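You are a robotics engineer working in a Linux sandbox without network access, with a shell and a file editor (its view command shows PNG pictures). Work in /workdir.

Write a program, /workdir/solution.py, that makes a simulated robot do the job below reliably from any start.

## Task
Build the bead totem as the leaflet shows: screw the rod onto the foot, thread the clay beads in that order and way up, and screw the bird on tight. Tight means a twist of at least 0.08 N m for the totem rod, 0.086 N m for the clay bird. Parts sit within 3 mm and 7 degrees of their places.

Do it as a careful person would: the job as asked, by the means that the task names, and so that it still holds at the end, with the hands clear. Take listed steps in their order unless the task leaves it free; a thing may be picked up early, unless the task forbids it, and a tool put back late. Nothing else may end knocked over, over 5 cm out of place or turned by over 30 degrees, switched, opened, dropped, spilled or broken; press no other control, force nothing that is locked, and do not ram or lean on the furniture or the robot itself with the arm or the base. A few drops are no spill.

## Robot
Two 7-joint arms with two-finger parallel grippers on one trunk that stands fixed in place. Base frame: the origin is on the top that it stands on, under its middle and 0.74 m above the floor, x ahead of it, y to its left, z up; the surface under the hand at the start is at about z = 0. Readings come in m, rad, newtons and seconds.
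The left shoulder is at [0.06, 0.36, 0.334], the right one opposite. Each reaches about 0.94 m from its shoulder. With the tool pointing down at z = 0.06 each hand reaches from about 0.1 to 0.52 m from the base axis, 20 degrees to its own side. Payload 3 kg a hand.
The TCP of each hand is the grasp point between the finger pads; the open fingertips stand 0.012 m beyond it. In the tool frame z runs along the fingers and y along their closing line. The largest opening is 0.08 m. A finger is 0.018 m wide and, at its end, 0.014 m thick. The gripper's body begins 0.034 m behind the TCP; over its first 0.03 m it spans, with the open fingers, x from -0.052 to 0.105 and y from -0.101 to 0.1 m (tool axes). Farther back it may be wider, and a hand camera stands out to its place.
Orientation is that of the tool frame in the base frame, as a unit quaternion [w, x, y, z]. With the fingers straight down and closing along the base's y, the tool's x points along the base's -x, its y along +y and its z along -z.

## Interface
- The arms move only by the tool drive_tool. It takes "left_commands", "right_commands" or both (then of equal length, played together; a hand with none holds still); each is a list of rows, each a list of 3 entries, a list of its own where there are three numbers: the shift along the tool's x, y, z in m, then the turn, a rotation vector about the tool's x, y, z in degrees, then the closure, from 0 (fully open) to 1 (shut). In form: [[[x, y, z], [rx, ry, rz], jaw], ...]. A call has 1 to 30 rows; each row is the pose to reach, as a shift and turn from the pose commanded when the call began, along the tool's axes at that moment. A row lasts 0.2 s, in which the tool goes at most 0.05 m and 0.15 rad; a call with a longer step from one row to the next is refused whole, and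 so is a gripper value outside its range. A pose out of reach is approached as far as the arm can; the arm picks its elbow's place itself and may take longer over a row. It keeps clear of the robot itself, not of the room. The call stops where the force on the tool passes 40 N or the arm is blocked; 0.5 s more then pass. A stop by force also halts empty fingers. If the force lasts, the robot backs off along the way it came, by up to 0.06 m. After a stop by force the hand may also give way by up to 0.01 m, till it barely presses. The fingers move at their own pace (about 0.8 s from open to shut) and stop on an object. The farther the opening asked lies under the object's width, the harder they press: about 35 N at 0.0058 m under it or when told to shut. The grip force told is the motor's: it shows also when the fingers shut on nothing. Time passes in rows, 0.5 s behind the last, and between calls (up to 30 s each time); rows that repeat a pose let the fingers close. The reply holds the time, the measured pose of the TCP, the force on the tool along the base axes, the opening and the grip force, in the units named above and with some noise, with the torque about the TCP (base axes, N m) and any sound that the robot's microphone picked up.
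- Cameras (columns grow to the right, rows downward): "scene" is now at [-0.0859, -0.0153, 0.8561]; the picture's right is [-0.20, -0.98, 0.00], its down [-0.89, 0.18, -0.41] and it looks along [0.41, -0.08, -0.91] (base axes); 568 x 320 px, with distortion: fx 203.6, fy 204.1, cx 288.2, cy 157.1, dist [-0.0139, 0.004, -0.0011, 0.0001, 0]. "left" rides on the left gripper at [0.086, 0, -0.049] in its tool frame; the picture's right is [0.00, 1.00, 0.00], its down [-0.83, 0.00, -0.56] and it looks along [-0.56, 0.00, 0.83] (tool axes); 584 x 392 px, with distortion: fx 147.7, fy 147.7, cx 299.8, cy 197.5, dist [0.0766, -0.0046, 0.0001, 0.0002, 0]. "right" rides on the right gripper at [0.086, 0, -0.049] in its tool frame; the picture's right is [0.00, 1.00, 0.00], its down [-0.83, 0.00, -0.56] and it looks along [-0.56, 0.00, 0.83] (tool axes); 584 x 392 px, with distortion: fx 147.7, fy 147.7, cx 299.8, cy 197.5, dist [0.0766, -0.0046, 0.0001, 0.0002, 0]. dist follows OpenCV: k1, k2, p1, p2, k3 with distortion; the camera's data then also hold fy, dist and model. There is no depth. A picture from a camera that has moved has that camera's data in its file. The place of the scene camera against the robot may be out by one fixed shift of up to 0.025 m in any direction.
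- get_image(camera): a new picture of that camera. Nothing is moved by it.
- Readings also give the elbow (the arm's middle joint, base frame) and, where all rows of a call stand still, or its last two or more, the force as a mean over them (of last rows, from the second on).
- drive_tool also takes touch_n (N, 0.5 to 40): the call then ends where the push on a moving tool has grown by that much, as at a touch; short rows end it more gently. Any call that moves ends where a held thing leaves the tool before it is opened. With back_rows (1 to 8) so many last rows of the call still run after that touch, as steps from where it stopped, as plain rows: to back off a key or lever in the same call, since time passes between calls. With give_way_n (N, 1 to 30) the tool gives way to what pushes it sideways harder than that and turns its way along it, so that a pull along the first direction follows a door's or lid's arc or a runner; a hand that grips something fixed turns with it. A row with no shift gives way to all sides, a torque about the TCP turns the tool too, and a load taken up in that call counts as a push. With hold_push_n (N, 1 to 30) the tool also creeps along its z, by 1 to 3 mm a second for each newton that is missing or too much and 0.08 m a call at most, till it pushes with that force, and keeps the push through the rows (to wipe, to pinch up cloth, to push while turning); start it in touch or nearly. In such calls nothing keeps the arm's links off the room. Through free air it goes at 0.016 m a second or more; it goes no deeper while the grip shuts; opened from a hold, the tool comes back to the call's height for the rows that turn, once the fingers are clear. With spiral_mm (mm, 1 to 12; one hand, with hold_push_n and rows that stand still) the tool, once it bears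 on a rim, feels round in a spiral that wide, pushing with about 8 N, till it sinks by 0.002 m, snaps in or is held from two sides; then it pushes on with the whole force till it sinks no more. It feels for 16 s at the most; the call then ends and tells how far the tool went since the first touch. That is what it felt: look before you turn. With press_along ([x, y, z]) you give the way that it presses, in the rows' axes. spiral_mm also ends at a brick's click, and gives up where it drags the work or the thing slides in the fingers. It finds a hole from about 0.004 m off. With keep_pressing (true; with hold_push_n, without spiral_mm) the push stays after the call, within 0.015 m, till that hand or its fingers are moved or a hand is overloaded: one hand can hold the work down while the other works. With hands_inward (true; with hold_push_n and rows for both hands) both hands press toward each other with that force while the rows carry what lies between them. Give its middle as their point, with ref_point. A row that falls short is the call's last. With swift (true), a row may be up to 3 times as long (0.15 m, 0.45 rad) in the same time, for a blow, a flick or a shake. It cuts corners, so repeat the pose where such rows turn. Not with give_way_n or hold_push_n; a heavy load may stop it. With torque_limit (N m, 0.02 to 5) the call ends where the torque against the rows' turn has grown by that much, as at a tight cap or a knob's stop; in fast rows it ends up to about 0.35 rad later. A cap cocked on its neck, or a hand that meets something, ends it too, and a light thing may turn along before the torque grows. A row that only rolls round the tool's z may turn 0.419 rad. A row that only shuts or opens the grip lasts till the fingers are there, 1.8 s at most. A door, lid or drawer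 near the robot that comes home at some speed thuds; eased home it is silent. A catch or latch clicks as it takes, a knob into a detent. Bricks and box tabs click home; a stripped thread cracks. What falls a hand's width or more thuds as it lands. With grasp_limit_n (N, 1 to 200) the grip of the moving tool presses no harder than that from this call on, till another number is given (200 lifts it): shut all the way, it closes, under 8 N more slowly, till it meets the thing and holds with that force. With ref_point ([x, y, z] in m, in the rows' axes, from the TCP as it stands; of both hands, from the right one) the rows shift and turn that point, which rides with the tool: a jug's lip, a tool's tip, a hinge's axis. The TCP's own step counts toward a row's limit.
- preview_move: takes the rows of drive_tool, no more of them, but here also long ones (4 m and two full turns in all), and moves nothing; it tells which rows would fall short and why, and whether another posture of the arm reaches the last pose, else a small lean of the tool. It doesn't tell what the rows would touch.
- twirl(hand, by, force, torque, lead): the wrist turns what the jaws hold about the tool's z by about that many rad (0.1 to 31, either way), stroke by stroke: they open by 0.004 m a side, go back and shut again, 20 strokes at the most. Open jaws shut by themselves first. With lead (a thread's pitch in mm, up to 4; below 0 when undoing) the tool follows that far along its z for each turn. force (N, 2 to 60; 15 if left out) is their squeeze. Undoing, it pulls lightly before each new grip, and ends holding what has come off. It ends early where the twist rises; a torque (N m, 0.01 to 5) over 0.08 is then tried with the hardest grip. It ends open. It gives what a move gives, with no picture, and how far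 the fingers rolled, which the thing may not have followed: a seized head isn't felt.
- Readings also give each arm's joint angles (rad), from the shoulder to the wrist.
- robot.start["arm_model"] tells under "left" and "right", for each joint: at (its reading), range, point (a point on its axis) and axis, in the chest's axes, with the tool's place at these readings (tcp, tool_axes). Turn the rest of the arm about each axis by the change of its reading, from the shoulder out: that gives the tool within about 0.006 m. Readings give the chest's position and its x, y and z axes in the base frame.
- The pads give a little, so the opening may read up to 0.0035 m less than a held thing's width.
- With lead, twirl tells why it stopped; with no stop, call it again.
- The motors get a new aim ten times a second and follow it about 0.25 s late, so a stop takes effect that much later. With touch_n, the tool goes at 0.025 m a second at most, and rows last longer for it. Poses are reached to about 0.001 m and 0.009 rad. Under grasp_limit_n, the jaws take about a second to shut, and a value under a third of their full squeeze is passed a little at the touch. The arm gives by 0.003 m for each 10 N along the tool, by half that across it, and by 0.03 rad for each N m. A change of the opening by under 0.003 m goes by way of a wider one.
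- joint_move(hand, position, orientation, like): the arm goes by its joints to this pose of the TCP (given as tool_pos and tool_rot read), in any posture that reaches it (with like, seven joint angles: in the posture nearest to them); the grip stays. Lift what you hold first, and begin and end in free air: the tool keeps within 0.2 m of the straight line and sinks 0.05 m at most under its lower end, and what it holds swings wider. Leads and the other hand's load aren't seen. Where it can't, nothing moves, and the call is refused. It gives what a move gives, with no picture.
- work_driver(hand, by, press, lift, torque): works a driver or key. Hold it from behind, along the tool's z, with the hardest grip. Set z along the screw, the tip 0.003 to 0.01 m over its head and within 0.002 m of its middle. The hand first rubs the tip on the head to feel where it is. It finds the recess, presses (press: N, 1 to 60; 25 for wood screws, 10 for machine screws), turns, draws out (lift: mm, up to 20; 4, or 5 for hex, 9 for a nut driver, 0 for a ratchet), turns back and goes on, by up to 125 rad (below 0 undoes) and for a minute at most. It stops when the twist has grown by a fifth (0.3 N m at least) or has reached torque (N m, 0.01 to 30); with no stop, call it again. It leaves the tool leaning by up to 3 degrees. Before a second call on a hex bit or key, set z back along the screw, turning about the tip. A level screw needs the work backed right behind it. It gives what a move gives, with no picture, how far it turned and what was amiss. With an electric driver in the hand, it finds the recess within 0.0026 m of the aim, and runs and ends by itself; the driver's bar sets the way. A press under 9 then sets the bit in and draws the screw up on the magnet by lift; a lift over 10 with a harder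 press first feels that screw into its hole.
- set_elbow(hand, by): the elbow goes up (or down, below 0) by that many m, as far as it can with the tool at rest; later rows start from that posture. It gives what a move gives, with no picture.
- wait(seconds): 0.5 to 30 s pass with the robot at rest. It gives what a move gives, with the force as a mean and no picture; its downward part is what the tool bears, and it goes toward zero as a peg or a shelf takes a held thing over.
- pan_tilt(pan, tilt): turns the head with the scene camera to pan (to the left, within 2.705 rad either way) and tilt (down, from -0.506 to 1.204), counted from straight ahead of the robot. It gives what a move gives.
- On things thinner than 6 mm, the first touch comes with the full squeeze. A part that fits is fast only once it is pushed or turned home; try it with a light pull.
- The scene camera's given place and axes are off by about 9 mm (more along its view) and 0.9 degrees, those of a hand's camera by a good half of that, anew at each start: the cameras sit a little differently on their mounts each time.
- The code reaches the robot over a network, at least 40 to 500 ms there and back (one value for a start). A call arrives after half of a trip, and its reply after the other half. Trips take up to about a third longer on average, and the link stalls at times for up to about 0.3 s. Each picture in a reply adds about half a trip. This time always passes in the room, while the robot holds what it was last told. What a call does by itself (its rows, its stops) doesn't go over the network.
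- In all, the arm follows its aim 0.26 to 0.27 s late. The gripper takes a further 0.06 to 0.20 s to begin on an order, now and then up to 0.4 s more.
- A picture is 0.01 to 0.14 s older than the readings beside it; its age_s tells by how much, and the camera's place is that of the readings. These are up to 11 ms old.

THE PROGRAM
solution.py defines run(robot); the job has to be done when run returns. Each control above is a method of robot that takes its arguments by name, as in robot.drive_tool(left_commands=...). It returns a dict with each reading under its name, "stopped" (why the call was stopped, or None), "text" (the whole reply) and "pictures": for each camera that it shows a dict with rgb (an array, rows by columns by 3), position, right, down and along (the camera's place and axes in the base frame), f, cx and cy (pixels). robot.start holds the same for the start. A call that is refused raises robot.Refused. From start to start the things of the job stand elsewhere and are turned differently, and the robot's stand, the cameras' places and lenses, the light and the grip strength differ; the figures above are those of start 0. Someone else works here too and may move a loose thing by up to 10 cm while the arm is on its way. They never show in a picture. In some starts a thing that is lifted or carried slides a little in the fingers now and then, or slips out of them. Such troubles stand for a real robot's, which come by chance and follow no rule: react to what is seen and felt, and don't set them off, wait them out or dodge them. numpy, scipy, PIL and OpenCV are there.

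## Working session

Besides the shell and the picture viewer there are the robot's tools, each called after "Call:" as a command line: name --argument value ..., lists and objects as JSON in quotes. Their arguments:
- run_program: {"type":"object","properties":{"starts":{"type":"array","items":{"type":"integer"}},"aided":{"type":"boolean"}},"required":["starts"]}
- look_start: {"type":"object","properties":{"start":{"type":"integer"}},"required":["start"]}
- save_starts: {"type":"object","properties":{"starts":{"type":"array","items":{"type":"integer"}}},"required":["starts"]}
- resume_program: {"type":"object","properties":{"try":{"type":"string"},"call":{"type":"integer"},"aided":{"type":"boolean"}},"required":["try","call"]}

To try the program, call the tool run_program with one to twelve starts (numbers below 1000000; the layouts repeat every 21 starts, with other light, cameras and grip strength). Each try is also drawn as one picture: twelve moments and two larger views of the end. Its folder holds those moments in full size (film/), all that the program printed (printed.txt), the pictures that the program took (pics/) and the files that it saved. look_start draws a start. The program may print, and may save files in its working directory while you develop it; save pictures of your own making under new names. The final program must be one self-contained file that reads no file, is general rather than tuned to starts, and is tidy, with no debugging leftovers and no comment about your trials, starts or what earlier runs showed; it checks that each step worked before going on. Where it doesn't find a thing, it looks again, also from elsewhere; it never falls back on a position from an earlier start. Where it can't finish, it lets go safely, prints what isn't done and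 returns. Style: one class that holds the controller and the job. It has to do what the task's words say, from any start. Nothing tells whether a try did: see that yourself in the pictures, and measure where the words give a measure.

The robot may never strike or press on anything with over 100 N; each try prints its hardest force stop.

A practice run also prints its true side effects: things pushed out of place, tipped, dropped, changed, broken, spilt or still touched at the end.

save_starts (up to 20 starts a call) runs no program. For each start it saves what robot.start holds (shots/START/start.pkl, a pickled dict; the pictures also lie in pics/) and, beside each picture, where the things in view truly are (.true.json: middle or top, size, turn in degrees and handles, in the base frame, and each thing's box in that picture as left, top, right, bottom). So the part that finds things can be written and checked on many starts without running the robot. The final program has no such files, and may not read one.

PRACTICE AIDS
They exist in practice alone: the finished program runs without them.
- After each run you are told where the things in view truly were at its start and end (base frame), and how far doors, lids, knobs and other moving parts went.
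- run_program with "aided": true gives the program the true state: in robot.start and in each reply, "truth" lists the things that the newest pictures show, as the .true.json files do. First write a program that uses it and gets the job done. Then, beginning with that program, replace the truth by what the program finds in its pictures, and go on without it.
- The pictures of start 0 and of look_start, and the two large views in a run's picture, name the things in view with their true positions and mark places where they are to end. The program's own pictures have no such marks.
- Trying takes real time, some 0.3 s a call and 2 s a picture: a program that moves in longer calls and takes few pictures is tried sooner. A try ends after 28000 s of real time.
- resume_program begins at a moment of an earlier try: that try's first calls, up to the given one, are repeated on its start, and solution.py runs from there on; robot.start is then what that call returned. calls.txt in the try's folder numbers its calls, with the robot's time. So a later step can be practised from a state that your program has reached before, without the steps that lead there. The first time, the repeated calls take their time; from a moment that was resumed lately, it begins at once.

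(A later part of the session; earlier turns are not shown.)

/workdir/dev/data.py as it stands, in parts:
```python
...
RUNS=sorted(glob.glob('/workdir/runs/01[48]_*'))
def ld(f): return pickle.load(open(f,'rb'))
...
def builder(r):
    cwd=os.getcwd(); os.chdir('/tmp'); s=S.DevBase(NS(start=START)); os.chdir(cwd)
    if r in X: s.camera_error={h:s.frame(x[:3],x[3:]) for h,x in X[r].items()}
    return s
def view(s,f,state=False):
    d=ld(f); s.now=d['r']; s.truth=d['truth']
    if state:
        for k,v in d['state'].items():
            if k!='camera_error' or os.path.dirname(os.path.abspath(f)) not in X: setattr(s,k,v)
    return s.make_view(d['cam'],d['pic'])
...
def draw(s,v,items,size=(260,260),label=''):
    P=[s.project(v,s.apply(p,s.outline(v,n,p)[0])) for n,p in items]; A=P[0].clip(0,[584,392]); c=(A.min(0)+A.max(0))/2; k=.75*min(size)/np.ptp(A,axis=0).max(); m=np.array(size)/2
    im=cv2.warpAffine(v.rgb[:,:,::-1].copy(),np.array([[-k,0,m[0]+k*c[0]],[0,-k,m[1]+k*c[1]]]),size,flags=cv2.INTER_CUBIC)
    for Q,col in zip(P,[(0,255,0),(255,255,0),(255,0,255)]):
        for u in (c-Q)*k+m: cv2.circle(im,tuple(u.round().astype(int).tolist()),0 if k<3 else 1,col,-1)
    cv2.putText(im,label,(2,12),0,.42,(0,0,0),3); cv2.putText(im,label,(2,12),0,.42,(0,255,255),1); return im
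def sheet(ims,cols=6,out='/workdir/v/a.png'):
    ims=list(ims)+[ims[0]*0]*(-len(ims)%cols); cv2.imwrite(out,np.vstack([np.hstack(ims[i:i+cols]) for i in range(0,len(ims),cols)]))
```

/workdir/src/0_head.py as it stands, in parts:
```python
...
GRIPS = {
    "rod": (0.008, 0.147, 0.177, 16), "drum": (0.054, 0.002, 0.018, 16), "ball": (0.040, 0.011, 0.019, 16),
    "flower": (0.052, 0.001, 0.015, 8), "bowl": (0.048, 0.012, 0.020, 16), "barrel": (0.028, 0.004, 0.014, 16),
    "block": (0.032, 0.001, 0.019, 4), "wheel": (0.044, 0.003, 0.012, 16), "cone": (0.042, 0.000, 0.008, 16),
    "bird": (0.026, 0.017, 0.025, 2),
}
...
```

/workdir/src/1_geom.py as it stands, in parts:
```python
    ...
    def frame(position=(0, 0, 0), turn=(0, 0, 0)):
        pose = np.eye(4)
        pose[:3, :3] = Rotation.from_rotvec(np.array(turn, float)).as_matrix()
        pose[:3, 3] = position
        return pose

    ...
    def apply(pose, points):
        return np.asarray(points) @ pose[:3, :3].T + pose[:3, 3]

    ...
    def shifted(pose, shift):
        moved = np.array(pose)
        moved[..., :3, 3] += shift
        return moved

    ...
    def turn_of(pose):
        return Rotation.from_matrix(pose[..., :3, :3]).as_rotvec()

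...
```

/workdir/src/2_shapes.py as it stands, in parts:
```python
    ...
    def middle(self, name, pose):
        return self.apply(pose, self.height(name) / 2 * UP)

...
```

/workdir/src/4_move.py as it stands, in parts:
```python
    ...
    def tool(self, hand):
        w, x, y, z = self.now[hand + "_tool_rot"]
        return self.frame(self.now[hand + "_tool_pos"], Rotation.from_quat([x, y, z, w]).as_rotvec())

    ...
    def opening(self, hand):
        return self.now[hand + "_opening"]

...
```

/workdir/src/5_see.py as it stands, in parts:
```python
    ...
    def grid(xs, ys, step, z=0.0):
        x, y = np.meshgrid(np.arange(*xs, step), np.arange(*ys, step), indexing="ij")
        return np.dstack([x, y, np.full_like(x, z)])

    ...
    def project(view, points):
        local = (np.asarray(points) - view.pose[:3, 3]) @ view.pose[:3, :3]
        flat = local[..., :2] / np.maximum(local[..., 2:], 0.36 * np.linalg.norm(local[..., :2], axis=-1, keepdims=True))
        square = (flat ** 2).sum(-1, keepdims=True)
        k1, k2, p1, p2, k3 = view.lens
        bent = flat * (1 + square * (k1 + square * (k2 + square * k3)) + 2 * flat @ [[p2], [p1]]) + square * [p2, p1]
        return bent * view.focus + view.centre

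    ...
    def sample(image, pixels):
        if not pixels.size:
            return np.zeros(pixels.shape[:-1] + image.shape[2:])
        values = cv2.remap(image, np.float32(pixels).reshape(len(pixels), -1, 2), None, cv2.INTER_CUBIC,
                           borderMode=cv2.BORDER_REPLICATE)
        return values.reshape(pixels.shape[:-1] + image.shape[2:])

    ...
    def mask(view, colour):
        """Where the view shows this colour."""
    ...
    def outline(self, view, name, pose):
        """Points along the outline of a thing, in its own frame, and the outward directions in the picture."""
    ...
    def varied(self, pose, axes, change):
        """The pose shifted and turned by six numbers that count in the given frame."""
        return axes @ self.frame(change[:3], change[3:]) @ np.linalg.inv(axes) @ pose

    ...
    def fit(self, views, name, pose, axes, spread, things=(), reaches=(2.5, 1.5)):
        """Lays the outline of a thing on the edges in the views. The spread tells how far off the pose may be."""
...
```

```bash
cd /workdir; cat dev/data.py dev/p1.py dev/p2.py dev/lg.py dev/mock.py dev/t2.py dev/mont.py; ls runs/018_start25 | head -120; head -30 truth.txt; df -h . | tail -1; free -g
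```

```text
"""loads saved pictures with cached calibration"""
import sys,pickle,glob,os; sys.path.insert(0,'/workdir/dev'); sys.path.insert(0,'/workdir')
import numpy as np,cv2
np.set_printoptions(precision=2,suppress=True,linewidth=200)
RUNS=sorted(glob.glob('/workdir/runs/01[48]_*'))
def ld(f): return pickle.load(open(f,'rb'))
import solution as S, time
from types import SimpleNamespace as NS
START=ld('/workdir/shots/0/start.pkl')
X=ld('/workdir/dev/X.pkl')
def builder(r):
    cwd=os.getcwd(); os.chdir('/tmp'); s=S.DevBase(NS(start=START)); os.chdir(cwd)
    if r in X: s.camera_error={h:s.frame(x[:3],x[3:]) for h,x in X[r].items()}
    return s
def view(s,f,state=False):
    d=ld(f); s.now=d['r']; s.truth=d['truth']
    if state:
        for k,v in d['state'].items():
            if k!='camera_error' or os.path.dirname(os.path.abspath(f)) not in X: setattr(s,k,v)
    return s.make_view(d['cam'],d['pic'])
def survey(r):
    s=builder(r); return s,[view(s,f) for f in sorted(glob.glob(r+'/p*_sv.pkl'))[:12]]
def draw(s,v,items,size=(260,260),label=''):
    P=[s.project(v,s.apply(p,s.outline(v,n,p)[0])) for n,p in items]; A=P[0].clip(0,[584,392]); c=(A.min(0)+A.max(0))/2; k=.75*min(size)/np.ptp(A,axis=0).max(); m=np.array(size)/2
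    im=cv2.warpAffine(v.rgb[:,:,::-1].copy(),np.array([[-k,0,m[0]+k*c[0]],[0,-k,m[1]+k*c[1]]]),size,flags=cv2.INTER_CUBIC)
    for Q,col in zip(P,[(0,255,0),(255,255,0),(255,0,255)]):
        for u in (c-Q)*k+m: cv2.circle(im,tuple(u.round().astype(int).tolist()),0 if k<3 else 1,col,-1)
    cv2.putText(im,label,(2,12),0,.42,(0,0,0),3); cv2.putText(im,label,(2,12),0,.42,(0,255,255),1); return im
def sheet(ims,cols=6,out='/workdir/v/a.png'):
    ims=list(ims)+[ims[0]*0]*(-len(ims)%cols); cv2.imwrite(out,np.vstack([np.hstack(ims[i:i+cols]) for i in range(0,len(ims),cols)]))
from data import *
for r in RUNS[int(sys.argv[1])::int(sys.argv[2])]:
    t=time.time(); s,V=survey(r); s.true_world(); T=dict(s.places); L=s.leaflets; s.places={}
    s.find_leaflets(V); o=[f'{np.array(s.dbg)}']
    for l in s.leaflets:
        k=min(L,key=lambda a:np.linalg.norm(a-l)); d=np.linalg.inv(k)@l; o.append(f'L{(d[:2,3]*1000).round().astype(int)}{np.degrees(s.yaw_of(d)):.0f}')
    cells,M=s.table_maps(V,('foot','rod')+S.BEADS+('bird',),.016)
    for n in M:
        B=s.blobs(cells,M[n],.016 if n=='bird' else s.radius(n))[:5]
        R=sorted([s.identify(V,n,b,[np.eye(4)]) for b in B],key=lambda a:-a[0])
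        if not R or R[0][1] is None: o.append(n+' NONE'); continue
        s.places[n]=p=R[0][1]; d=np.linalg.inv(T[n])@p; per=dict(flower=45,block=90,bird=360).get(n)
        o.append(f"{n[:3]} {R[0][0]*100:.0f}"+(f'/{R[1][0]*100:.0f}' if R[1:] else '')+f" {np.linalg.norm(d[:2,3])*1000:.0f}"+(f' y{(np.degrees(s.yaw_of(d))+per/2)%per-per/2:.0f}' if per else ''))
    s.find_clutter(V); print(r[-8:],'|'.join(o),len(s.clutter),round(time.time()-t),flush=True)
    if len(sys.argv)>3: print((s.clutter-[*T['foot'][:2,3],0,0]).round(3).tolist())
from data import *
rng=np.random.default_rng(0); ims=[]
for n in sys.argv[1:]:
    E=[];B=[];O=[];W=[];G=[]
    for r in RUNS:
        s=builder(r); e=[]
        for f in sorted(glob.glob(f'{r}/p*_{n}_held.pkl')+glob.glob(f'{r}/p*_{n}_gripped.pkl')):
            v=view(s,f,True); h=v.hand; T=s.tool(h)
            if s.opening(h)<S.GRIPS[n][0]-.004: continue
            p0=T@s.held[h][1]; axes=T@s.frame(S.PAD); tr=s.apply(np.linalg.inv(T),s.truth[n]['centre'])
            def go(p):
                p=s.climb([v],n,p,axes,(.003,0,.003,0,.1,0))
                return s.fit([v],n,p,axes,(.002,.0005,.002,.01,.05,.03),reaches=(3,2,1.5))
            p=go(p0); q=go(s.varied(p0,axes,[rng.uniform(-.006,.006),0,-rng.uniform(.003,.01),0,rng.uniform(-.2,.2),0]))
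            c=lambda p:np.r_[(s.apply(np.linalg.inv(T),s.middle(n,p))-tr)*1000,np.degrees(s.turn_of(np.linalg.inv(T)@p@np.linalg.inv(p0)@T)[1])]
            if s.truth[n]['tilt']<3: e.append(c(p)); B.append(np.linalg.norm(c(p)-c(q))); O.append(s.overlap([v],n,p)); W.append((np.linalg.norm(c(p)*[1,1,1,.3])+B[-1]*.3,draw(s,v,[(n,p),(n,q)],label=f'{r[-2:]} {os.path.basename(f)[:4]} {c(p).round(1)}')))
        if e: E+=e; G+=list(np.array(e)-np.mean(e,0))
    print(f'{n:7}',len(E),'mean',np.mean(E,0).round(1),'sd',np.std(E,0).round(1),'rep',np.std(G,0).round(1),'max',np.abs(E).max(0).round(1),'basin',np.percentile(B,[50,90,100]).round(1),'iou',np.percentile(O,[0,50]).round(2))
    W.sort(key=lambda a:-a[0]); ims+=[W[0][1],W[2][1]]
sheet(ims)
"""lg.py run_start from-to ... : compact log"""
import sys,re,glob
d=sys.argv[1]; R=[tuple(map(int,a.split('-'))) for a in sys.argv[2:]] or [(0,9999)]; n=0
a,b=d.split('_') if '_' in d else (d,'*')
for l in open(glob.glob(f'runs/{int(a):03d}_start{b}/log.txt')[0]):
    m=re.match(r'#(\d+)',l)
    if m: n=int(m[1])
    if any(x<=n<=y for x,y in R):
        l=l.replace("'stopped': ",'').replace('the force on the tool changed by as much as was asked','TOUCH').replace('the torque grew by the amount asked','TQ').replace(', ',' ')
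        l=re.sub(r"stopped in row (\d+) \(\w+ hand\):",r'\1',l); l=re.sub(r'^(#\d+) [\d.]+',r'\1',l)
        l=re.sub(r'(?<![\d])0\.(\d)',r'.\1',l); l=re.sub(r'[\[\]{}\']','',l); l=re.sub(' +',' ',l.rstrip())[:220]
        print(('\n' if not l.startswith(' T ') else ' |')+l,end='')
print()
"""kinematic stand-in, only to catch crashes"""
import sys,os,pickle,json,time; sys.path.insert(0,'/workdir')
import numpy as np, solution as S
from scipy.spatial.transform import Rotation as Rot
class Mock:
    class Refused(Exception): pass
    def __init__(m,n):
        m.start=pickle.load(open(f'/workdir/shots/{n}/start.pkl','rb'))
        m.T=[t for c in ['scene','left','right'] for t in json.load(open(f'/workdir/shots/{n}/pics/000_{c}.true.json'))['things']]
        rod=[t for t in m.T if t['name']=='totem rod'][0]['centre']; fx,fy=rod[0]-.04,rod[1]+.29
        mk=lambda name,x,y,size,yaw=-90:dict(name=name,centre=[x,y,size[2]/2],size=size,yaw=yaw,tilt=0,foot_top_z=[0,size[2]])
        m.T+=[mk('totem foot',fx,fy,[.136,.136,.043]),mk('leaflet',fx+.309,fy+.62,[.42,.193,.265]),mk('thumb nut',fx+.008,fy+.385,[.028,.028,.016]),mk('thumb nut',fx-.055,fy+.395,[.028,.028,.016]),mk('wick',fx+.07,fy+.435,[.06,.02,.012]),mk('mold foot',fx+.01,fy+.62,[.15,.1,.118])]
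        if n==1: m.T.append(mk('clay flower bead',.217,-.387,[.052,.052,.016],-33))
        m.start['truth']=m.T; m.r=dict(m.start); m.k=S.TotemBuilder(m)
    def out(m,h,q,dt):
        P=m.k.link_frames(h,q)[0][0,6]; x,y,z,w=Rot.from_matrix(P[:3,:3]).as_quat()
        m.r=dict(m.r,**{h+'_joint angles':list(np.ravel(q)),h+'_tool_pos':P[:3,3].round(4).tolist(),h+'_tool_rot':[w,x,y,z],'clock':round(m.r['clock']+dt,1)},pictures={}); m.r.pop('arm_model',0); return m.r
    def drive_tool(m,**a):
        for h in S.HANDS:
            if h+'_commands' in a:
                rows=a[h+'_commands']; json.dumps(rows); assert len(rows)<=30
                q=m.r[h+'_joint angles']; P=m.k.link_frames(h,q)[0][0,6]
                for d,w,j in rows: q,_=m.k.solve(h,q,P@m.k.frame(d,np.radians(w)))
                m.r[h+'_opening']=max(.055,.08*(1-j)); m.out(h,q,.7+.2*len(rows))
        return m.r
    def joint_move(m,hand,position,orientation,like): return m.out(hand,like,3)
    def wait(m,seconds): return m.r
    def get_image(m,camera): return m.start
if __name__=='__main__':
    os.makedirs('/tmp/mock',exist_ok=True); os.chdir('/tmp/mock'); t=time.time(); m=Mock(int(sys.argv[1])); S.run(m); print('ok',m.r['clock'],time.time()-t)
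import sys; sys.path.insert(0,'dev')
from mock import *
import solution as S
os.chdir('/tmp')
for n in map(int,sys.argv[1:]):
    m=Mock(n); s=S.DevBase(m); s.true_world()
    out=[];t=time.time()
    for name in ('rod',)+S.BEADS+('bird',):
        for h in S.HANDS: s.now=m.out(h,np.array(S.PARKED),0); m.r[h+'_opening']=.08
        if name not in s.places: out.append(name+'?'); s.mounted.append(name); continue
        t0=time.time(); c=s.ncall; W=s.ways_to_grip(name); w=s.enter(W)
        p=s.places.pop(name)
        if not w: out.append(f'{name} NONE {len(W)} {p[:2,3]}'); s.mounted.append(name); continue
        h=w.hand; s.held[h]=name,np.linalg.inv(w.route[1])@p; m.r[h+'_opening']=S.GRIPS[name][0]
        if w.final: T=s.enter(s.ways_to_mount(h))
        else: T=s.enter(s.ways_to_set_down(h))
        s.held[h]=None; s.mounted.append(name)
        if w.cost>5 or not T or T.cost>3 or not w.final or s.ncall-c>7: out.append(f"{name[:3]} {h[0]}{np.degrees(np.arctan2(w.route[1][2,0],-w.route[1][2,2])):.0f} {w.cost:.1f}{'' if w.final else 'R'}/"+(f'{T.cost:.1f}' if T else 'NONE')+f' m{s.ncall-c} {time.time()-t0:.0f}s')
    print(n,'|'.join(out),round(time.time()-t),flush=True)
"""mont.py out cols scale [crop x0,y0,x1,y1|-] files..."""
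import sys,pickle,numpy as np,cv2,os
out,cols,sc,crop=sys.argv[1],int(sys.argv[2]),float(sys.argv[3]),sys.argv[4]
ims=[]
for f in sys.argv[5:]:
    im=pickle.load(open(f,'rb'))['pic']['rgb'][:,:,::-1] if f.endswith('pkl') else cv2.imread(f)
    if crop.strip('r') not in ('-',''):
        x0,y0,x1,y1=map(int,crop.strip('r').split(',')); im=im[y0:y1,x0:x1]
    if crop.startswith('r'): im=im[::-1,::-1]
    im=cv2.resize(np.ascontiguousarray(im),None,fx=sc,fy=sc,interpolation=cv2.INTER_CUBIC if sc>=1 else cv2.INTER_AREA)
    cv2.putText(im,os.path.basename(f)[:-4],(2,12),0,0.45,(0,0,0),3);cv2.putText(im,os.path.basename(f)[:-4],(2,12),0,0.45,(0,255,255),1)
    ims.append(im)
H=max(i.shape[0] for i in ims);W=max(i.shape[1] for i in ims)
M=np.zeros((H*((len(ims)+cols-1)//cols),W*cols,3),np.uint8)
for k,i in enumerate(ims): M[k//cols*H:k//cols*H+i.shape[0],k%cols*W:k%cols*W+i.shape[1]]=i
cv2.imwrite(out,M)
calls.txt
film
film.png
log.txt
p006_left_sv.pkl
p009_left_sv.pkl
p013_left_sv.pkl
p016_left_sv.pkl
p019_left_sv.pkl
p022_left_sv.pkl
p026_right_sv.pkl
p029_right_sv.pkl
p032_right_sv.pkl
p035_right_sv.pkl
p038_right_sv.pkl
p041_right_sv.pkl
p044_right_rod_above.pkl
p048_right_rod_around.pkl
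p050_right_rod_gripped.pkl
p052_right_rod_held.pkl
p054_right_rod_held.pkl
p059_right_rod_held.pkl
p063_right_rod_stroke.pkl
p086_right_rod_snug.pkl
p093_right_rod_seated.pkl
p097_right_drum_above.pkl
p101_right_drum_around.pkl
p103_right_drum_gripped.pkl
p105_right_drum_held.pkl
p108_right_drum_held.pkl
p111_right_drum_held.pkl
p116_right_drum_tilted.pkl
p121_right_drum_seated.pkl
p129_left_ball_above.pkl
p134_left_ball_around.pkl
p136_left_ball_gripped.pkl
p138_left_ball_held.pkl
p140_left_ball_setback.pkl
p141_scene_.pkl
pics
printed.txt
solution.py
== 0 [0.5556, -0.0676, 0.2614] [0.3062, -0.4749, 0.329] [-0.202, 1.143] [0.0, 0.0, 0.3341] 147.7 203.6 (392, 584, 3) (320, 568, 3)
    clay drum bead [0.269, -0.339, 0.01] [0.054, 0.054, 0.02] 97.0 0 
    clay ball bead [0.191, 0.116, 0.015] [0.04, 0.04, 0.03] 81.0 0 
    clay flower bead [0.148, -0.237, 0.008] [0.052, 0.052, 0.016] 179.0 0 
    clay bowl bead [0.112, -0.041, 0.011] [0.048, 0.048, 0.021] 98.0 0 
    clay barrel bead [0.408, -0.116, 0.009] [0.028, 0.028, 0.018] -161.0 0 
    clay block bead [0.507, -0.358, 0.01] [0.032, 0.032, 0.02] -150.0 0 
    clay wheel bead [0.435, -0.201, 0.008] [0.044, 0.044, 0.016] 75.0 0 
    clay cone bead [0.325, -0.546, 0.012] [0.042, 0.042, 0.024] -18.0 0 
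    totem rod [0.32, -0.44, 0.107] [0.026, 0.026, 0.191] 180.0 0 
    clay bird [0.399, 0.064, 0.023] [0.06, 0.027, 0.046] 11.0 0 
    leaflet [0.592, -0.079, 0.133] [0.42, 0.193, 0.265] -89.0 0 
    totem foot [0.28, -0.15, 0.022] [0.136, 0.136, 0.043] -90.0 0 
== 1 [0.571, -0.003, 0.3064] [0.4576, -0.4916, 0.298] [-0.705, 1.07] [0.0001, -0.0001, 0.3338] 147.7 207.9 (392, 584, 3) (320, 568, 3)
    clay drum bead [0.348, -0.319, 0.01] [0.054, 0.054, 0.02] -1.0 0 
    clay ball bead [0.393, -0.237, 0.015] [0.04, 0.04, 0.03] -110.0 0 
    clay bowl bead [0.299, 0.087, 0.011] [0.048, 0.048, 0.021] 5.0 0 
    clay barrel bead [0.132, 0.004, 0.009] [0.028, 0.028, 0.018] -107.0 0 
    clay block bead [0.081, -0.176, 0.01] [0.032, 0.032, 0.02] -4.0 0 
    clay wheel bead [0.133, 0.114, 0.008] [0.044, 0.044, 0.016] 125.0 0 
    clay cone bead [0.422, -0.077, 0.012] [0.042, 0.042, 0.024] 129.0 0 
    totem rod [0.32, -0.44, 0.107] [0.026, 0.026, 0.191] 180.0 0 
    clay bird [0.427, 0.104, 0.023] [0.06, 0.027, 0.046] -22.0 0 
    leaflet [0.599, -0.203, 0.133] [0.42, 0.193, 0.265] -88.0 0 
    totem foot [0.28, -0.15, 0.022] [0.136, 0.136, 0.043] -90.0 0 
== 2 [0.5385, -0.0021, 0.256] [0.3772, -0.5559, 0.2832] [-0.271, 1.098] [-0.0, 0.0001, 0.3342] 147.7 265.1 (392, 584, 3) (320, 568, 3)
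    clay drum bead [0.443, -0.219, 0.01] [0.054, 0.054, 0.02] 175.0 0 
    clay ball bead [0.275, -0.037, 0.015] [0.04, 0.04, 0.03] -107.0 0 
    clay flower bead [0.323, -0.353, 0.008] [0.052, 0.052, 0.016] -125.0 0 
    clay bowl bead [0.295, 0.115, 0.011] [0.048, 0.048, 0.021] 17.0 0 
/dev/vda        252G  3.4G   78G   5% /
               total        used        free      shared  buff/cache   available
Mem:               3           0           3           0           0           3
Swap:              0           0           0
```

View /workdir/start0/pics/000_scene.png

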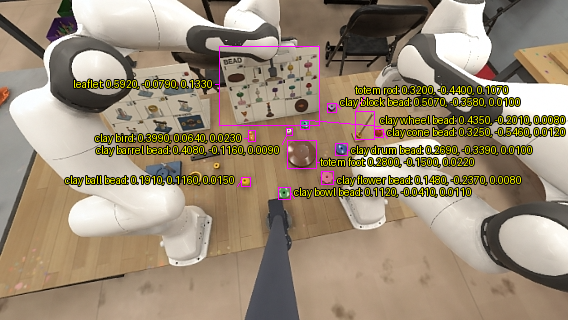

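```bash
cd /workdir; export OMP_NUM_THREADS=1; F=""; for r in 018_start26 018_start36; do for n in rod drum ball flower bowl barrel block wheel cone bird; do F="$F $(ls runs/$r/p*_${n}_held.pkl | tail -1)"; done; done; python3 dev/mont.py v/a.png 5 1.6 r200,90,400,270 $F
```

```text
(no output)
```

View /workdir/v/a.png

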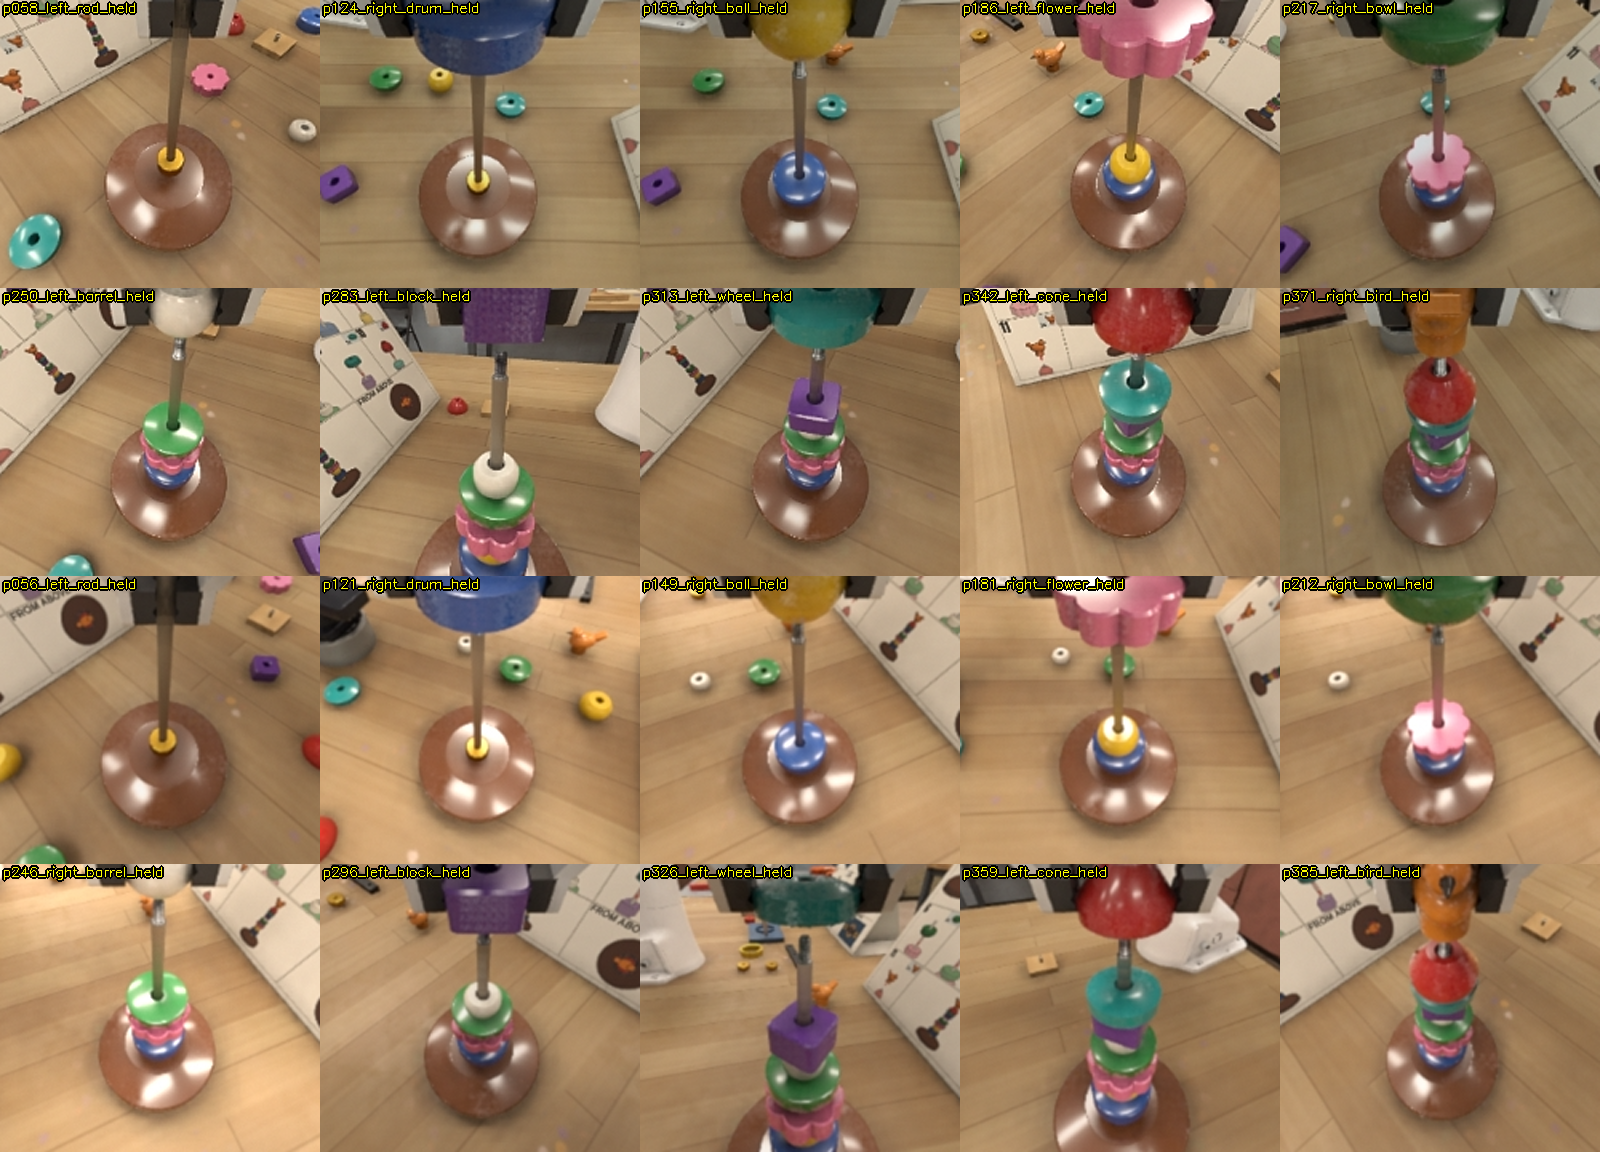

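```bash
cd /workdir; export OMP_NUM_THREADS=1; cat > dev/p2.py <<'EOF'
from data import *
rng=np.random.default_rng(0); ims=[]
def search(s,v,n,poses,shifts,things=()):
    best=-9,None
    for pose in poses:
        points,normals=s.outline(v,n,s.shifted(pose,shifts.mean(0)))
        px=s.project(v,s.apply(pose,points)+shifts[:,None])
        inner,outer=px-1.3*normals,px+1.3*normals
        ch=np.linalg.norm(s.sample(v.lab,inner)-s.sample(v.lab,outer),axis=2)
        m=s.mask(v,n)
        sc=(ch/(ch+K)+CW*(s.sample(m,inner)-s.sample(m,outer))).mean(1)
        best=max(best,(sc.max(),s.shifted(pose,shifts[sc.argmax()])),key=lambda p:p[0])
    return best
K=float(os.environ.get('K',5)); CW=float(os.environ.get('CW',.3))
for n in sys.argv[1:]:
    E=[];B=[];O=[];W=[];G=[];t=time.time()
    for r in RUNS:
        s=builder(r); e=[]
        for f in sorted(glob.glob(f'{r}/p*_{n}_held.pkl')+glob.glob(f'{r}/p*_{n}_gripped.pkl')):
            v=view(s,f,True); h=v.hand; T=s.tool(h)
            if s.opening(h)<S.GRIPS[n][0]-.004: continue
            p0=T@s.held[h][1]; axes=T@s.frame(S.PAD); tr=s.apply(np.linalg.inv(T),s.truth[n]['centre'])
            shifts=s.grid((-.008,.0081),(-.003,.015),.001).reshape(-1,3)[:,[0,2,1]]@T[:3,:3].T
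            sc,q=search(s,v,n,[s.varied(p0,axes,[0,0,0,0,a,0]) for a in np.radians(np.arange(-20,21,4))],shifts)
            p=s.fit([v],n,q,axes,(.002,.0005,.002,.01,.05,.03),reaches=(2.5,1.5))
            c=lambda p:np.r_[(s.apply(np.linalg.inv(T),s.middle(n,p))-tr)*1000,np.degrees(s.turn_of(np.linalg.inv(T)@p@np.linalg.inv(p0)@T)[1])]
            if s.truth[n]['tilt']<3: e.append(c(p)); O.append(sc); W.append((np.linalg.norm(c(p)*[1,1,1,.3]),draw(s,v,[(n,p),(n,q)],label=f'{r[-2:]} {os.path.basename(f)[:4]} {c(p).round(1)}')))
            else: print('   tilted',f[-36:],s.truth[n]['tilt'],c(p).round(1))
        if e: E+=e; G+=list(np.array(e)-np.mean(e,0))
    print(f'{n:7}',len(E),'mean',np.mean(E,0).round(1),'sd',np.std(E,0).round(1),'rep',np.std(G,0).round(1),'max',np.abs(E).max(0).round(1),'score',np.percentile(O,[0,50]).round(2),round((time.time()-t)/len(E),2))
    W.sort(key=lambda a:-a[0]); ims+=[W[0][1],W[2][1]]
sheet(ims)
EOF
cd dev; python3 p2.py drum ball flower bowl barrel block wheel cone bird
```

```text
drum    73 mean [-1.   0.1  0.5 -1.5] sd [1.1 0.5 0.8 0.9] rep [0.7 0.4 0.6 0.7] max [3.7 1.3 2.9 3.5] score [0.73 0.86] 0.13
ball    56 mean [-2.4  0.2  2.   3.8] sd [2.2 0.5 2.3 8. ] rep [1.6 0.4 1.6 5.6] max [ 8.6  1.3  9.1 21.3] score [0.56 0.8 ] 0.11
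flower  44 mean [-0.5  0.4  1.1  0.1] sd [0.8 0.5 0.7 0.5] rep [0.6 0.4 0.3 0.3] max [1.9 1.3 2.8 1.3] score [0.73 0.94] 0.17
bowl    40 mean [-1.2  0.1  1.8 -0.3] sd [1.4 0.5 1.6 3.9] rep [1.2 0.4 1.  2.7] max [ 5.1  1.1  8.9 16. ] score [0.54 0.83] 0.13
barrel  36 mean [-4.9  0.1  3.1 -2.5] sd [ 3.2  0.4  2.5 13. ] rep [ 2.3  0.3  2.  11.2] max [ 9.   1.1 10.2 21.1] score [0.49 0.64] 0.09
block   37 mean [-4.3  0.3  4.9 -2. ] sd [ 1.9  0.5  2.8 10. ] rep [1.2 0.4 1.6 6.7] max [ 8.2  1.8 11.9 21.1] score [0.68 0.93] 0.12
wheel   28 mean [-1.6  0.2  0.8  0.9] sd [1.1 0.5 1.4 3.9] rep [1.  0.4 0.9 1.2] max [ 5.5  1.3  5.3 11.1] score [0.72 0.88] 0.11
cone    28 mean [-1.5  0.1  0.9  1.2] sd [1.2 0.4 1.4 1.7] rep [0.9 0.2 1.  1.4] max [3.6 1.  4.6 4.7] score [0.79 0.93] 0.12
   tilted 8_start30/p356_left_bird_gripped.pkl 6 [-17.5  -2.3  10.2 -19.3]
   tilted /018_start30/p358_left_bird_held.pkl 15 [-0.9 -1.1 -1.6  0.2]
   tilted /018_start30/p361_left_bird_held.pkl 15 [-13.3  -0.8   8.4   7.6]
bird    31 mean [-2.4  0.1  1.7  0.8] sd [3.1 0.6 3.4 8.4] rep [2.7 0.4 3.1 7.9] max [ 9.1  1.  12.4 21.5] score [0.39 0.76] 0.15
```

View /workdir/v/a.png

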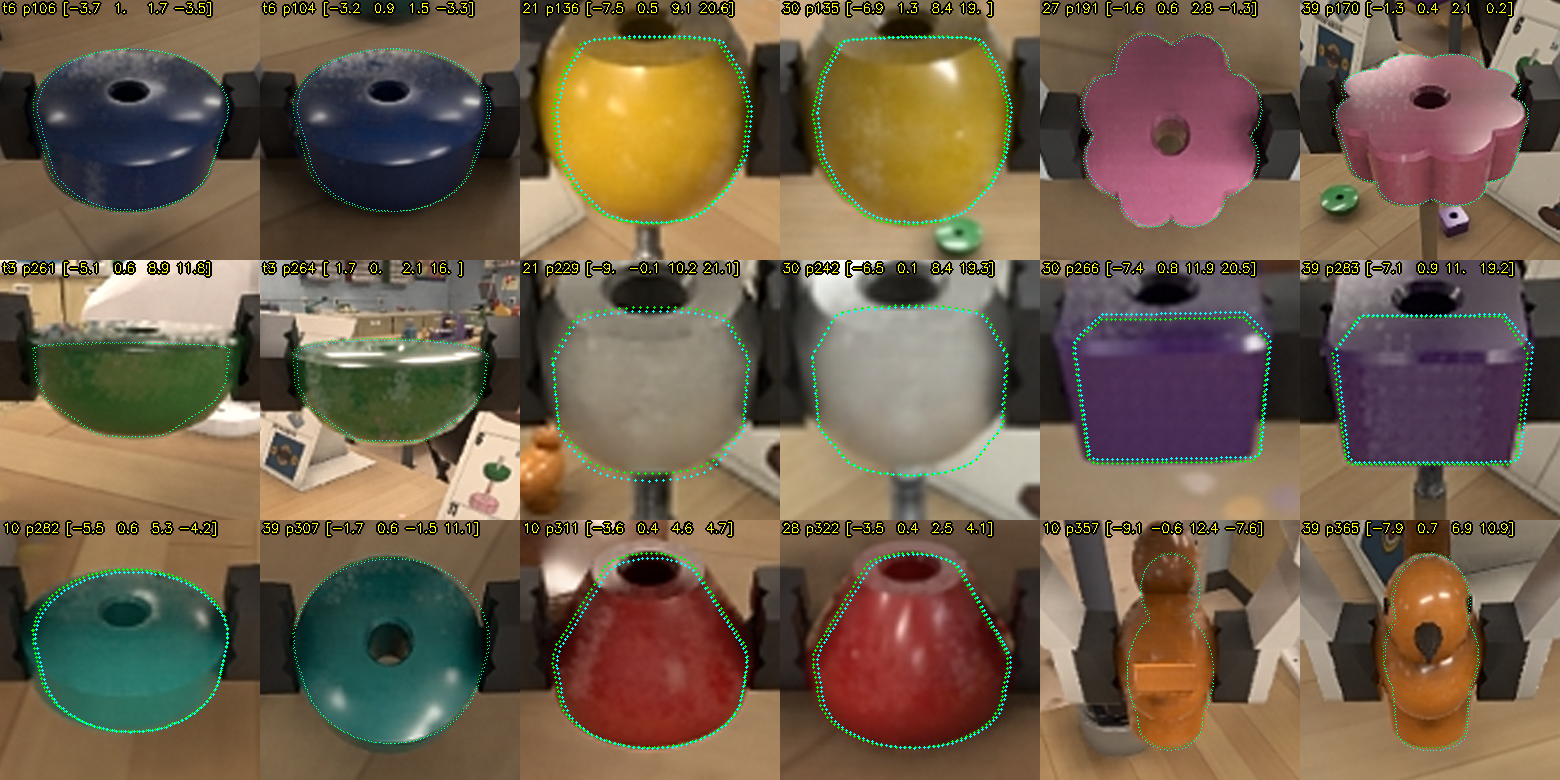

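```bash
cd /workdir/dev; export OMP_NUM_THREADS=1; cat > /tmp/q.py <<'EOF'
import sys; sys.path.insert(0,'/workdir/dev')
from data import *
for r in RUNS:
    s=builder(r); cnt=0; out=[]
    for f in sorted(glob.glob(f'{r}/p*_held.pkl')+glob.glob(f'{r}/p*_gripped.pkl')+glob.glob(f'{r}/p*_around.pkl')):
        d=ld(f); s.now=d['r']; h=d['cam']; n=f.split('_')[-2]; T=s.tool(h); t=d['truth'][n]
        c=s.apply(np.linalg.inv(T),t['centre'])*1000
        if 'around' in f: c0=c; cnt+=1; continue
        if np.linalg.norm(c-c0)>2.2 and s.opening(h)>.004: out.append(f"\n   {os.path.basename(f)[:-4]} {(c-c0).round(1)} tilt {t['tilt']} lean {np.degrees(np.arctan2(T[2,0],-T[2,2])):.0f}")
        c0=c
    print(r[-8:],cnt,*out)
EOF
python3 /tmp/q.py
```

```text
4_start0 3
_start10 11 
   p334_right_bird_gripped [ 2.8 -0.2  4.6] tilt 2 lean 57
_start12 3
4_start3 10
4_start6 2
4_start7 3
_start21 7
_start22 5 
   p128_right_ball_held [ 0.4  2.6 49.4] tilt 0 lean 0 
   p182_left_flower_held [4.  0.1 4.2] tilt 0 lean -15
_start23 5 
   p170_left_flower_held [-0.4  0.1  6. ] tilt 0 lean -0
_start25 3 
   p138_left_ball_held [-0.9 65.3 49.6] tilt 180 lean -0
_start26 10
_start27 7
_start28 10
_start30 11 
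   p356_left_bird_gripped [8.  1.7 3.9] tilt 6 lean 20 
   p358_left_bird_held [ 1.8 -0.9  3.9] tilt 15 lean 20
_start33 3
_start36 12 
   p099_right_drum_held [ 1.1  2.2 50.2] tilt 0 lean 0 
   p177_right_flower_held [-1.6  0.7  6.9] tilt 1 lean -0 
   p269_left_block_held [-1.2  1.  51.4] tilt 0 lean 0
_start39 11
_start41 2
```

```bash
cd /workdir; for r in 21 22 23 27 33 41; do n=$(grep -B6 'sticks' runs/018_start$r/log.txt | grep '^#' | tail -1 | sed 's/^#\([0-9]*\).*/\1/'); echo "== $r"; python3 dev/lg.py 18_$r $((n-4))-$((n+1)); done; python3 dev/lg.py 18_26 110-135
```

```text
== 21

#256 thread/put_over/settle/move r .2801 -.1487 .2448 F -.01 .19 -.54 o .032 17.7 | T block .28 -.149 .241 -90.0 0
#257 thread/put_over/settle/move r .2792 -.1485 .2448 F -.29 .23 -.37 o .032 17.5 | T block .279 -.149 .241 -90.0 0
 in hand -.0003 .0001 -.0003 tilt 0
#259 thread/put_over/move r .2787 -.1477 .2295 F -.24 -.09 -.54 o .032 17.5 | T block .279 -.148 .226 -90.0 0
rests at .2787 -.1485 .2154
#260 thread/move r .2788 -.1483 .223 F -1.1 .6 -.6 o .032 17.2 4 TOUCH | T block .279 -.148 .219 -90.0 0
SETBACK the block sticks on the rod
#261 r .2789 -.1482 .2231 F -.12 -.21 -.18 o .032 18.0
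== 22

#183 thread/put_over/settle/move l .2777 -.1428 .2475 F .18 .08 -.84 o .0515 19.7 | T flower .277 -.144 .234 180.0 1
#184 thread/put_over/settle/move l .2767 -.1426 .2473 F .03 .14 -.75 o .0515 20.2 | T flower .276 -.144 .234 180.0 1
 in hand .0038 -.0004 .0042 tilt 1
#186 thread/put_over/move l .2781 -.1425 .2315 F .31 .05 -.67 o .0515 19.9 | T flower .277 -.144 .218 180.0 1
rests at .2789 -.1418 .2152
#187 thread/move l .2785 -.1423 .231 F .1 .0 1.7 o .0515 19.9 3 TOUCH | T flower .278 -.143 .218 180.0 0
SETBACK the flower sticks on the rod
#188 l .2785 -.1425 .2308 F .35 .72 .62 o .0515 19.0
== 23

#202 thread/put_over/settle/move r .28 -.1501 .2497 F .12 .25 -.74 o .0475 20.9 | T bowl .28 -.15 .242 -135.0 0
 in hand -.0003 .0001 -.0002 tilt 0
#204 thread/put_over/move r .2816 -.1502 .2332 F .27 .07 -.76 o .0475 20.6 | T bowl .281 -.149 .225 -135.0 0
rests at .2814 -.1499 .2148
#205 thread/move r .2814 -.1501 .2278 F -.9 .0 1.5 o .0475 20.9 3 TOUCH | T bowl .281 -.149 .22 -135.0 0
SETBACK the bowl sticks on the rod
#206 r .2813 -.1502 .2277 F -.18 -.24 .42 o .0475 20.6
== 27

#301 thread/put_over/settle/move l .2302 -.1012 .2454 F .27 -.07 -.64 o .0321 16.7 | T block .23 -.101 .241 135.0 0
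#302 thread/put_over/settle/move l .2303 -.1003 .2453 F -.18 -.05 -.44 o .0321 16.8 | T block .23 -.1 .241 135.0 0
 in hand -0. .0001 -.0001 tilt 0
#304 thread/put_over/move l .2315 -.1011 .2295 F .2 .14 -.16 o .0321 16.2 | T block .231 -.101 .225 135.0 0
rests at .2311 -.1009 .2151
#305 thread/move l .231 -.1006 .2237 F -.6 .0 .6 o .0321 16.7 4 TOUCH | T block .231 -.101 .219 135.0 0
SETBACK the block sticks on the rod
#306 l .231 -.1005 .2237 F -.78 .0 .68 o .0321 16.2 | T block .231 -.1 .219 135.0 0
== 33

#158 thread/put_over/settle/move l .23 -.0992 .2486 F -.11 -.29 -.92 o .0391 18.2 | T ball .23 -.099 .246 90.0 0
#159 thread/put_over/settle/move l .2298 -.1003 .2485 F -.01 -.35 -.69 o .0391 18.2 | T ball .23 -.1 .246 90.0 0
 in hand -.0003 -.0001 .0002 tilt 0
#161 thread/put_over/move l .2317 -.0999 .2319 F -.27 .12 -.67 o .0391 18.0 | T ball .232 -.1 .229 90.0 0
rests at .2317 -.0997 .2146
#162 thread/move l .2307 -.1004 .2261 F -.6 .3 .1 o .0391 17.9 3 TOUCH | T ball .231 -.1 .224 90.0 1
SETBACK the ball sticks on the rod
#163 l .2307 -.1003 .2262 F -1.12 .22 -.69 o .0391 18.1
== 41

#125 thread/put_over/settle/move l .2807 -.0496 .2459 F -.14 -.31 -.68 o .0535 18.0
#126 thread/put_over/settle/move l .279 -.0503 .2471 F .2 -.18 -.73 o .0535 18.4 | T drum .279 -.051 .242 67.0 0
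 in hand -.0006 .0001 -.0002 tilt 0
#128 thread/put_over/move l .2813 -.0493 .2301 F .13 -.32 -.84 o .0535 18.0 | T drum .281 -.05 .225 67.0 0
rests at .2813 -.0495 .2146
#129 thread/move l .2807 -.0499 .2242 F -2.2 .2 -2.3 o .0535 17.8 4 TOUCH | T drum .281 -.05 .219 67.0 0
SETBACK the drum sticks on the rod
#130 l .2808 -.05 .2245 F -2.1 1.08 -1.84 o .0535 17.3

#110 pick/move r .3013 -.4337 .0538 F .2 .39 .13 o .0741 .1
#111 pick/move r .3016 -.4346 .013 F .25 -.05 -.16 o .0741 .1
#112 pick/settle/move r .3007 -.4346 .014 F -.02 -.07 .35 o .0741 .2
#114 pick/set_jaw r .3007 -.4346 .014 F .13 .22 .1 o .0538 18.1 | T drum .301 -.435 .01 -67.0 0
#116 pick/move r .3007 -.4325 .0658 F -.08 -.16 -.63 o .0538 18.2 | T drum .301 -.433 .062 -67.0 0
 in hand .0004 .0004 -.0002 tilt 0
#118 travel r .2565 -.444 .0783 F -.8 -.1 -.9 o .0538 18.1 | T drum .257 -.444 .074 -70.0 8
 REFUSED joint_move right it found no way there; nothing moved .65 -.21 -.49 2.78 -1.36 .4 -.63
#119 r .4015 -.3785 .1199 F .1 -.1 -.8 o .0538 18.1 | T drum .403 -.379 .116 -90.0 25
#120 r .4604 -.2778 .182 F -.4 .5 .0 o .0538 18.2 | T drum .462 -.279 .179 -110.0 30
#121 travel r .2791 -.0496 .2772 F -.5 .3 -1.5 o .0538 18.4 | T drum .279 -.05 .273 -135.0 0
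 in hand .0003 .0001 .0002 tilt 0
#123 thread/put_over/settle/move r .2804 -.0497 .2452 F -.04 .26 -1.17 o .0538 18.0 | T drum .28 -.05 .241 -135.0 0 | T drum .28 -.05 .242 -135.0 0
 in hand .0002 .0004 -.0008 tilt 0
#125 thread/put_over/move r .2805 -.0508 .229 F -.01 -.08 -.85 o .0538 18.3 | T drum .28 -.051 .225 -135.0 0
rests at .2804 -.0509 .215
#126 thread/move r .2803 -.0503 .1981 F -.05 .5 -.76 o .0538 18.1 | T drum .28 -.05 .194 -135.0 0
#127 thread/set_jaw r .2803 -.0503 .1978 F .02 -.03 -.67 o .054 5.6
#128 thread/move r .2799 -.0452 .1946 F .04 -.96 .22 o .0536 4.7 | T drum .28 -.05 .192 -129.0 5
#130 thread/move r .2803 -.0454 .0662 F -.44 -.04 -1.08 o .0536 5.3 | T drum .28 -.05 .064 -129.0 4
#131 thread/set_jaw r .2803 -.0454 .0663 F .06 .03 -.31 o .0737 .1 | T drum .28 -.05 .058 -130.0 0
#132 thread/move r .2809 .0123 .082 F .57 .53 .36 o .0737 .0
#133 thread/set_jaw r .2809 .0122 .0819 F .11 -.13 -.12 o .0796 .1
#135 park/travel r .3356 -.0042 .1808 F -.4 -.2 -.4 o .0796 .0
```

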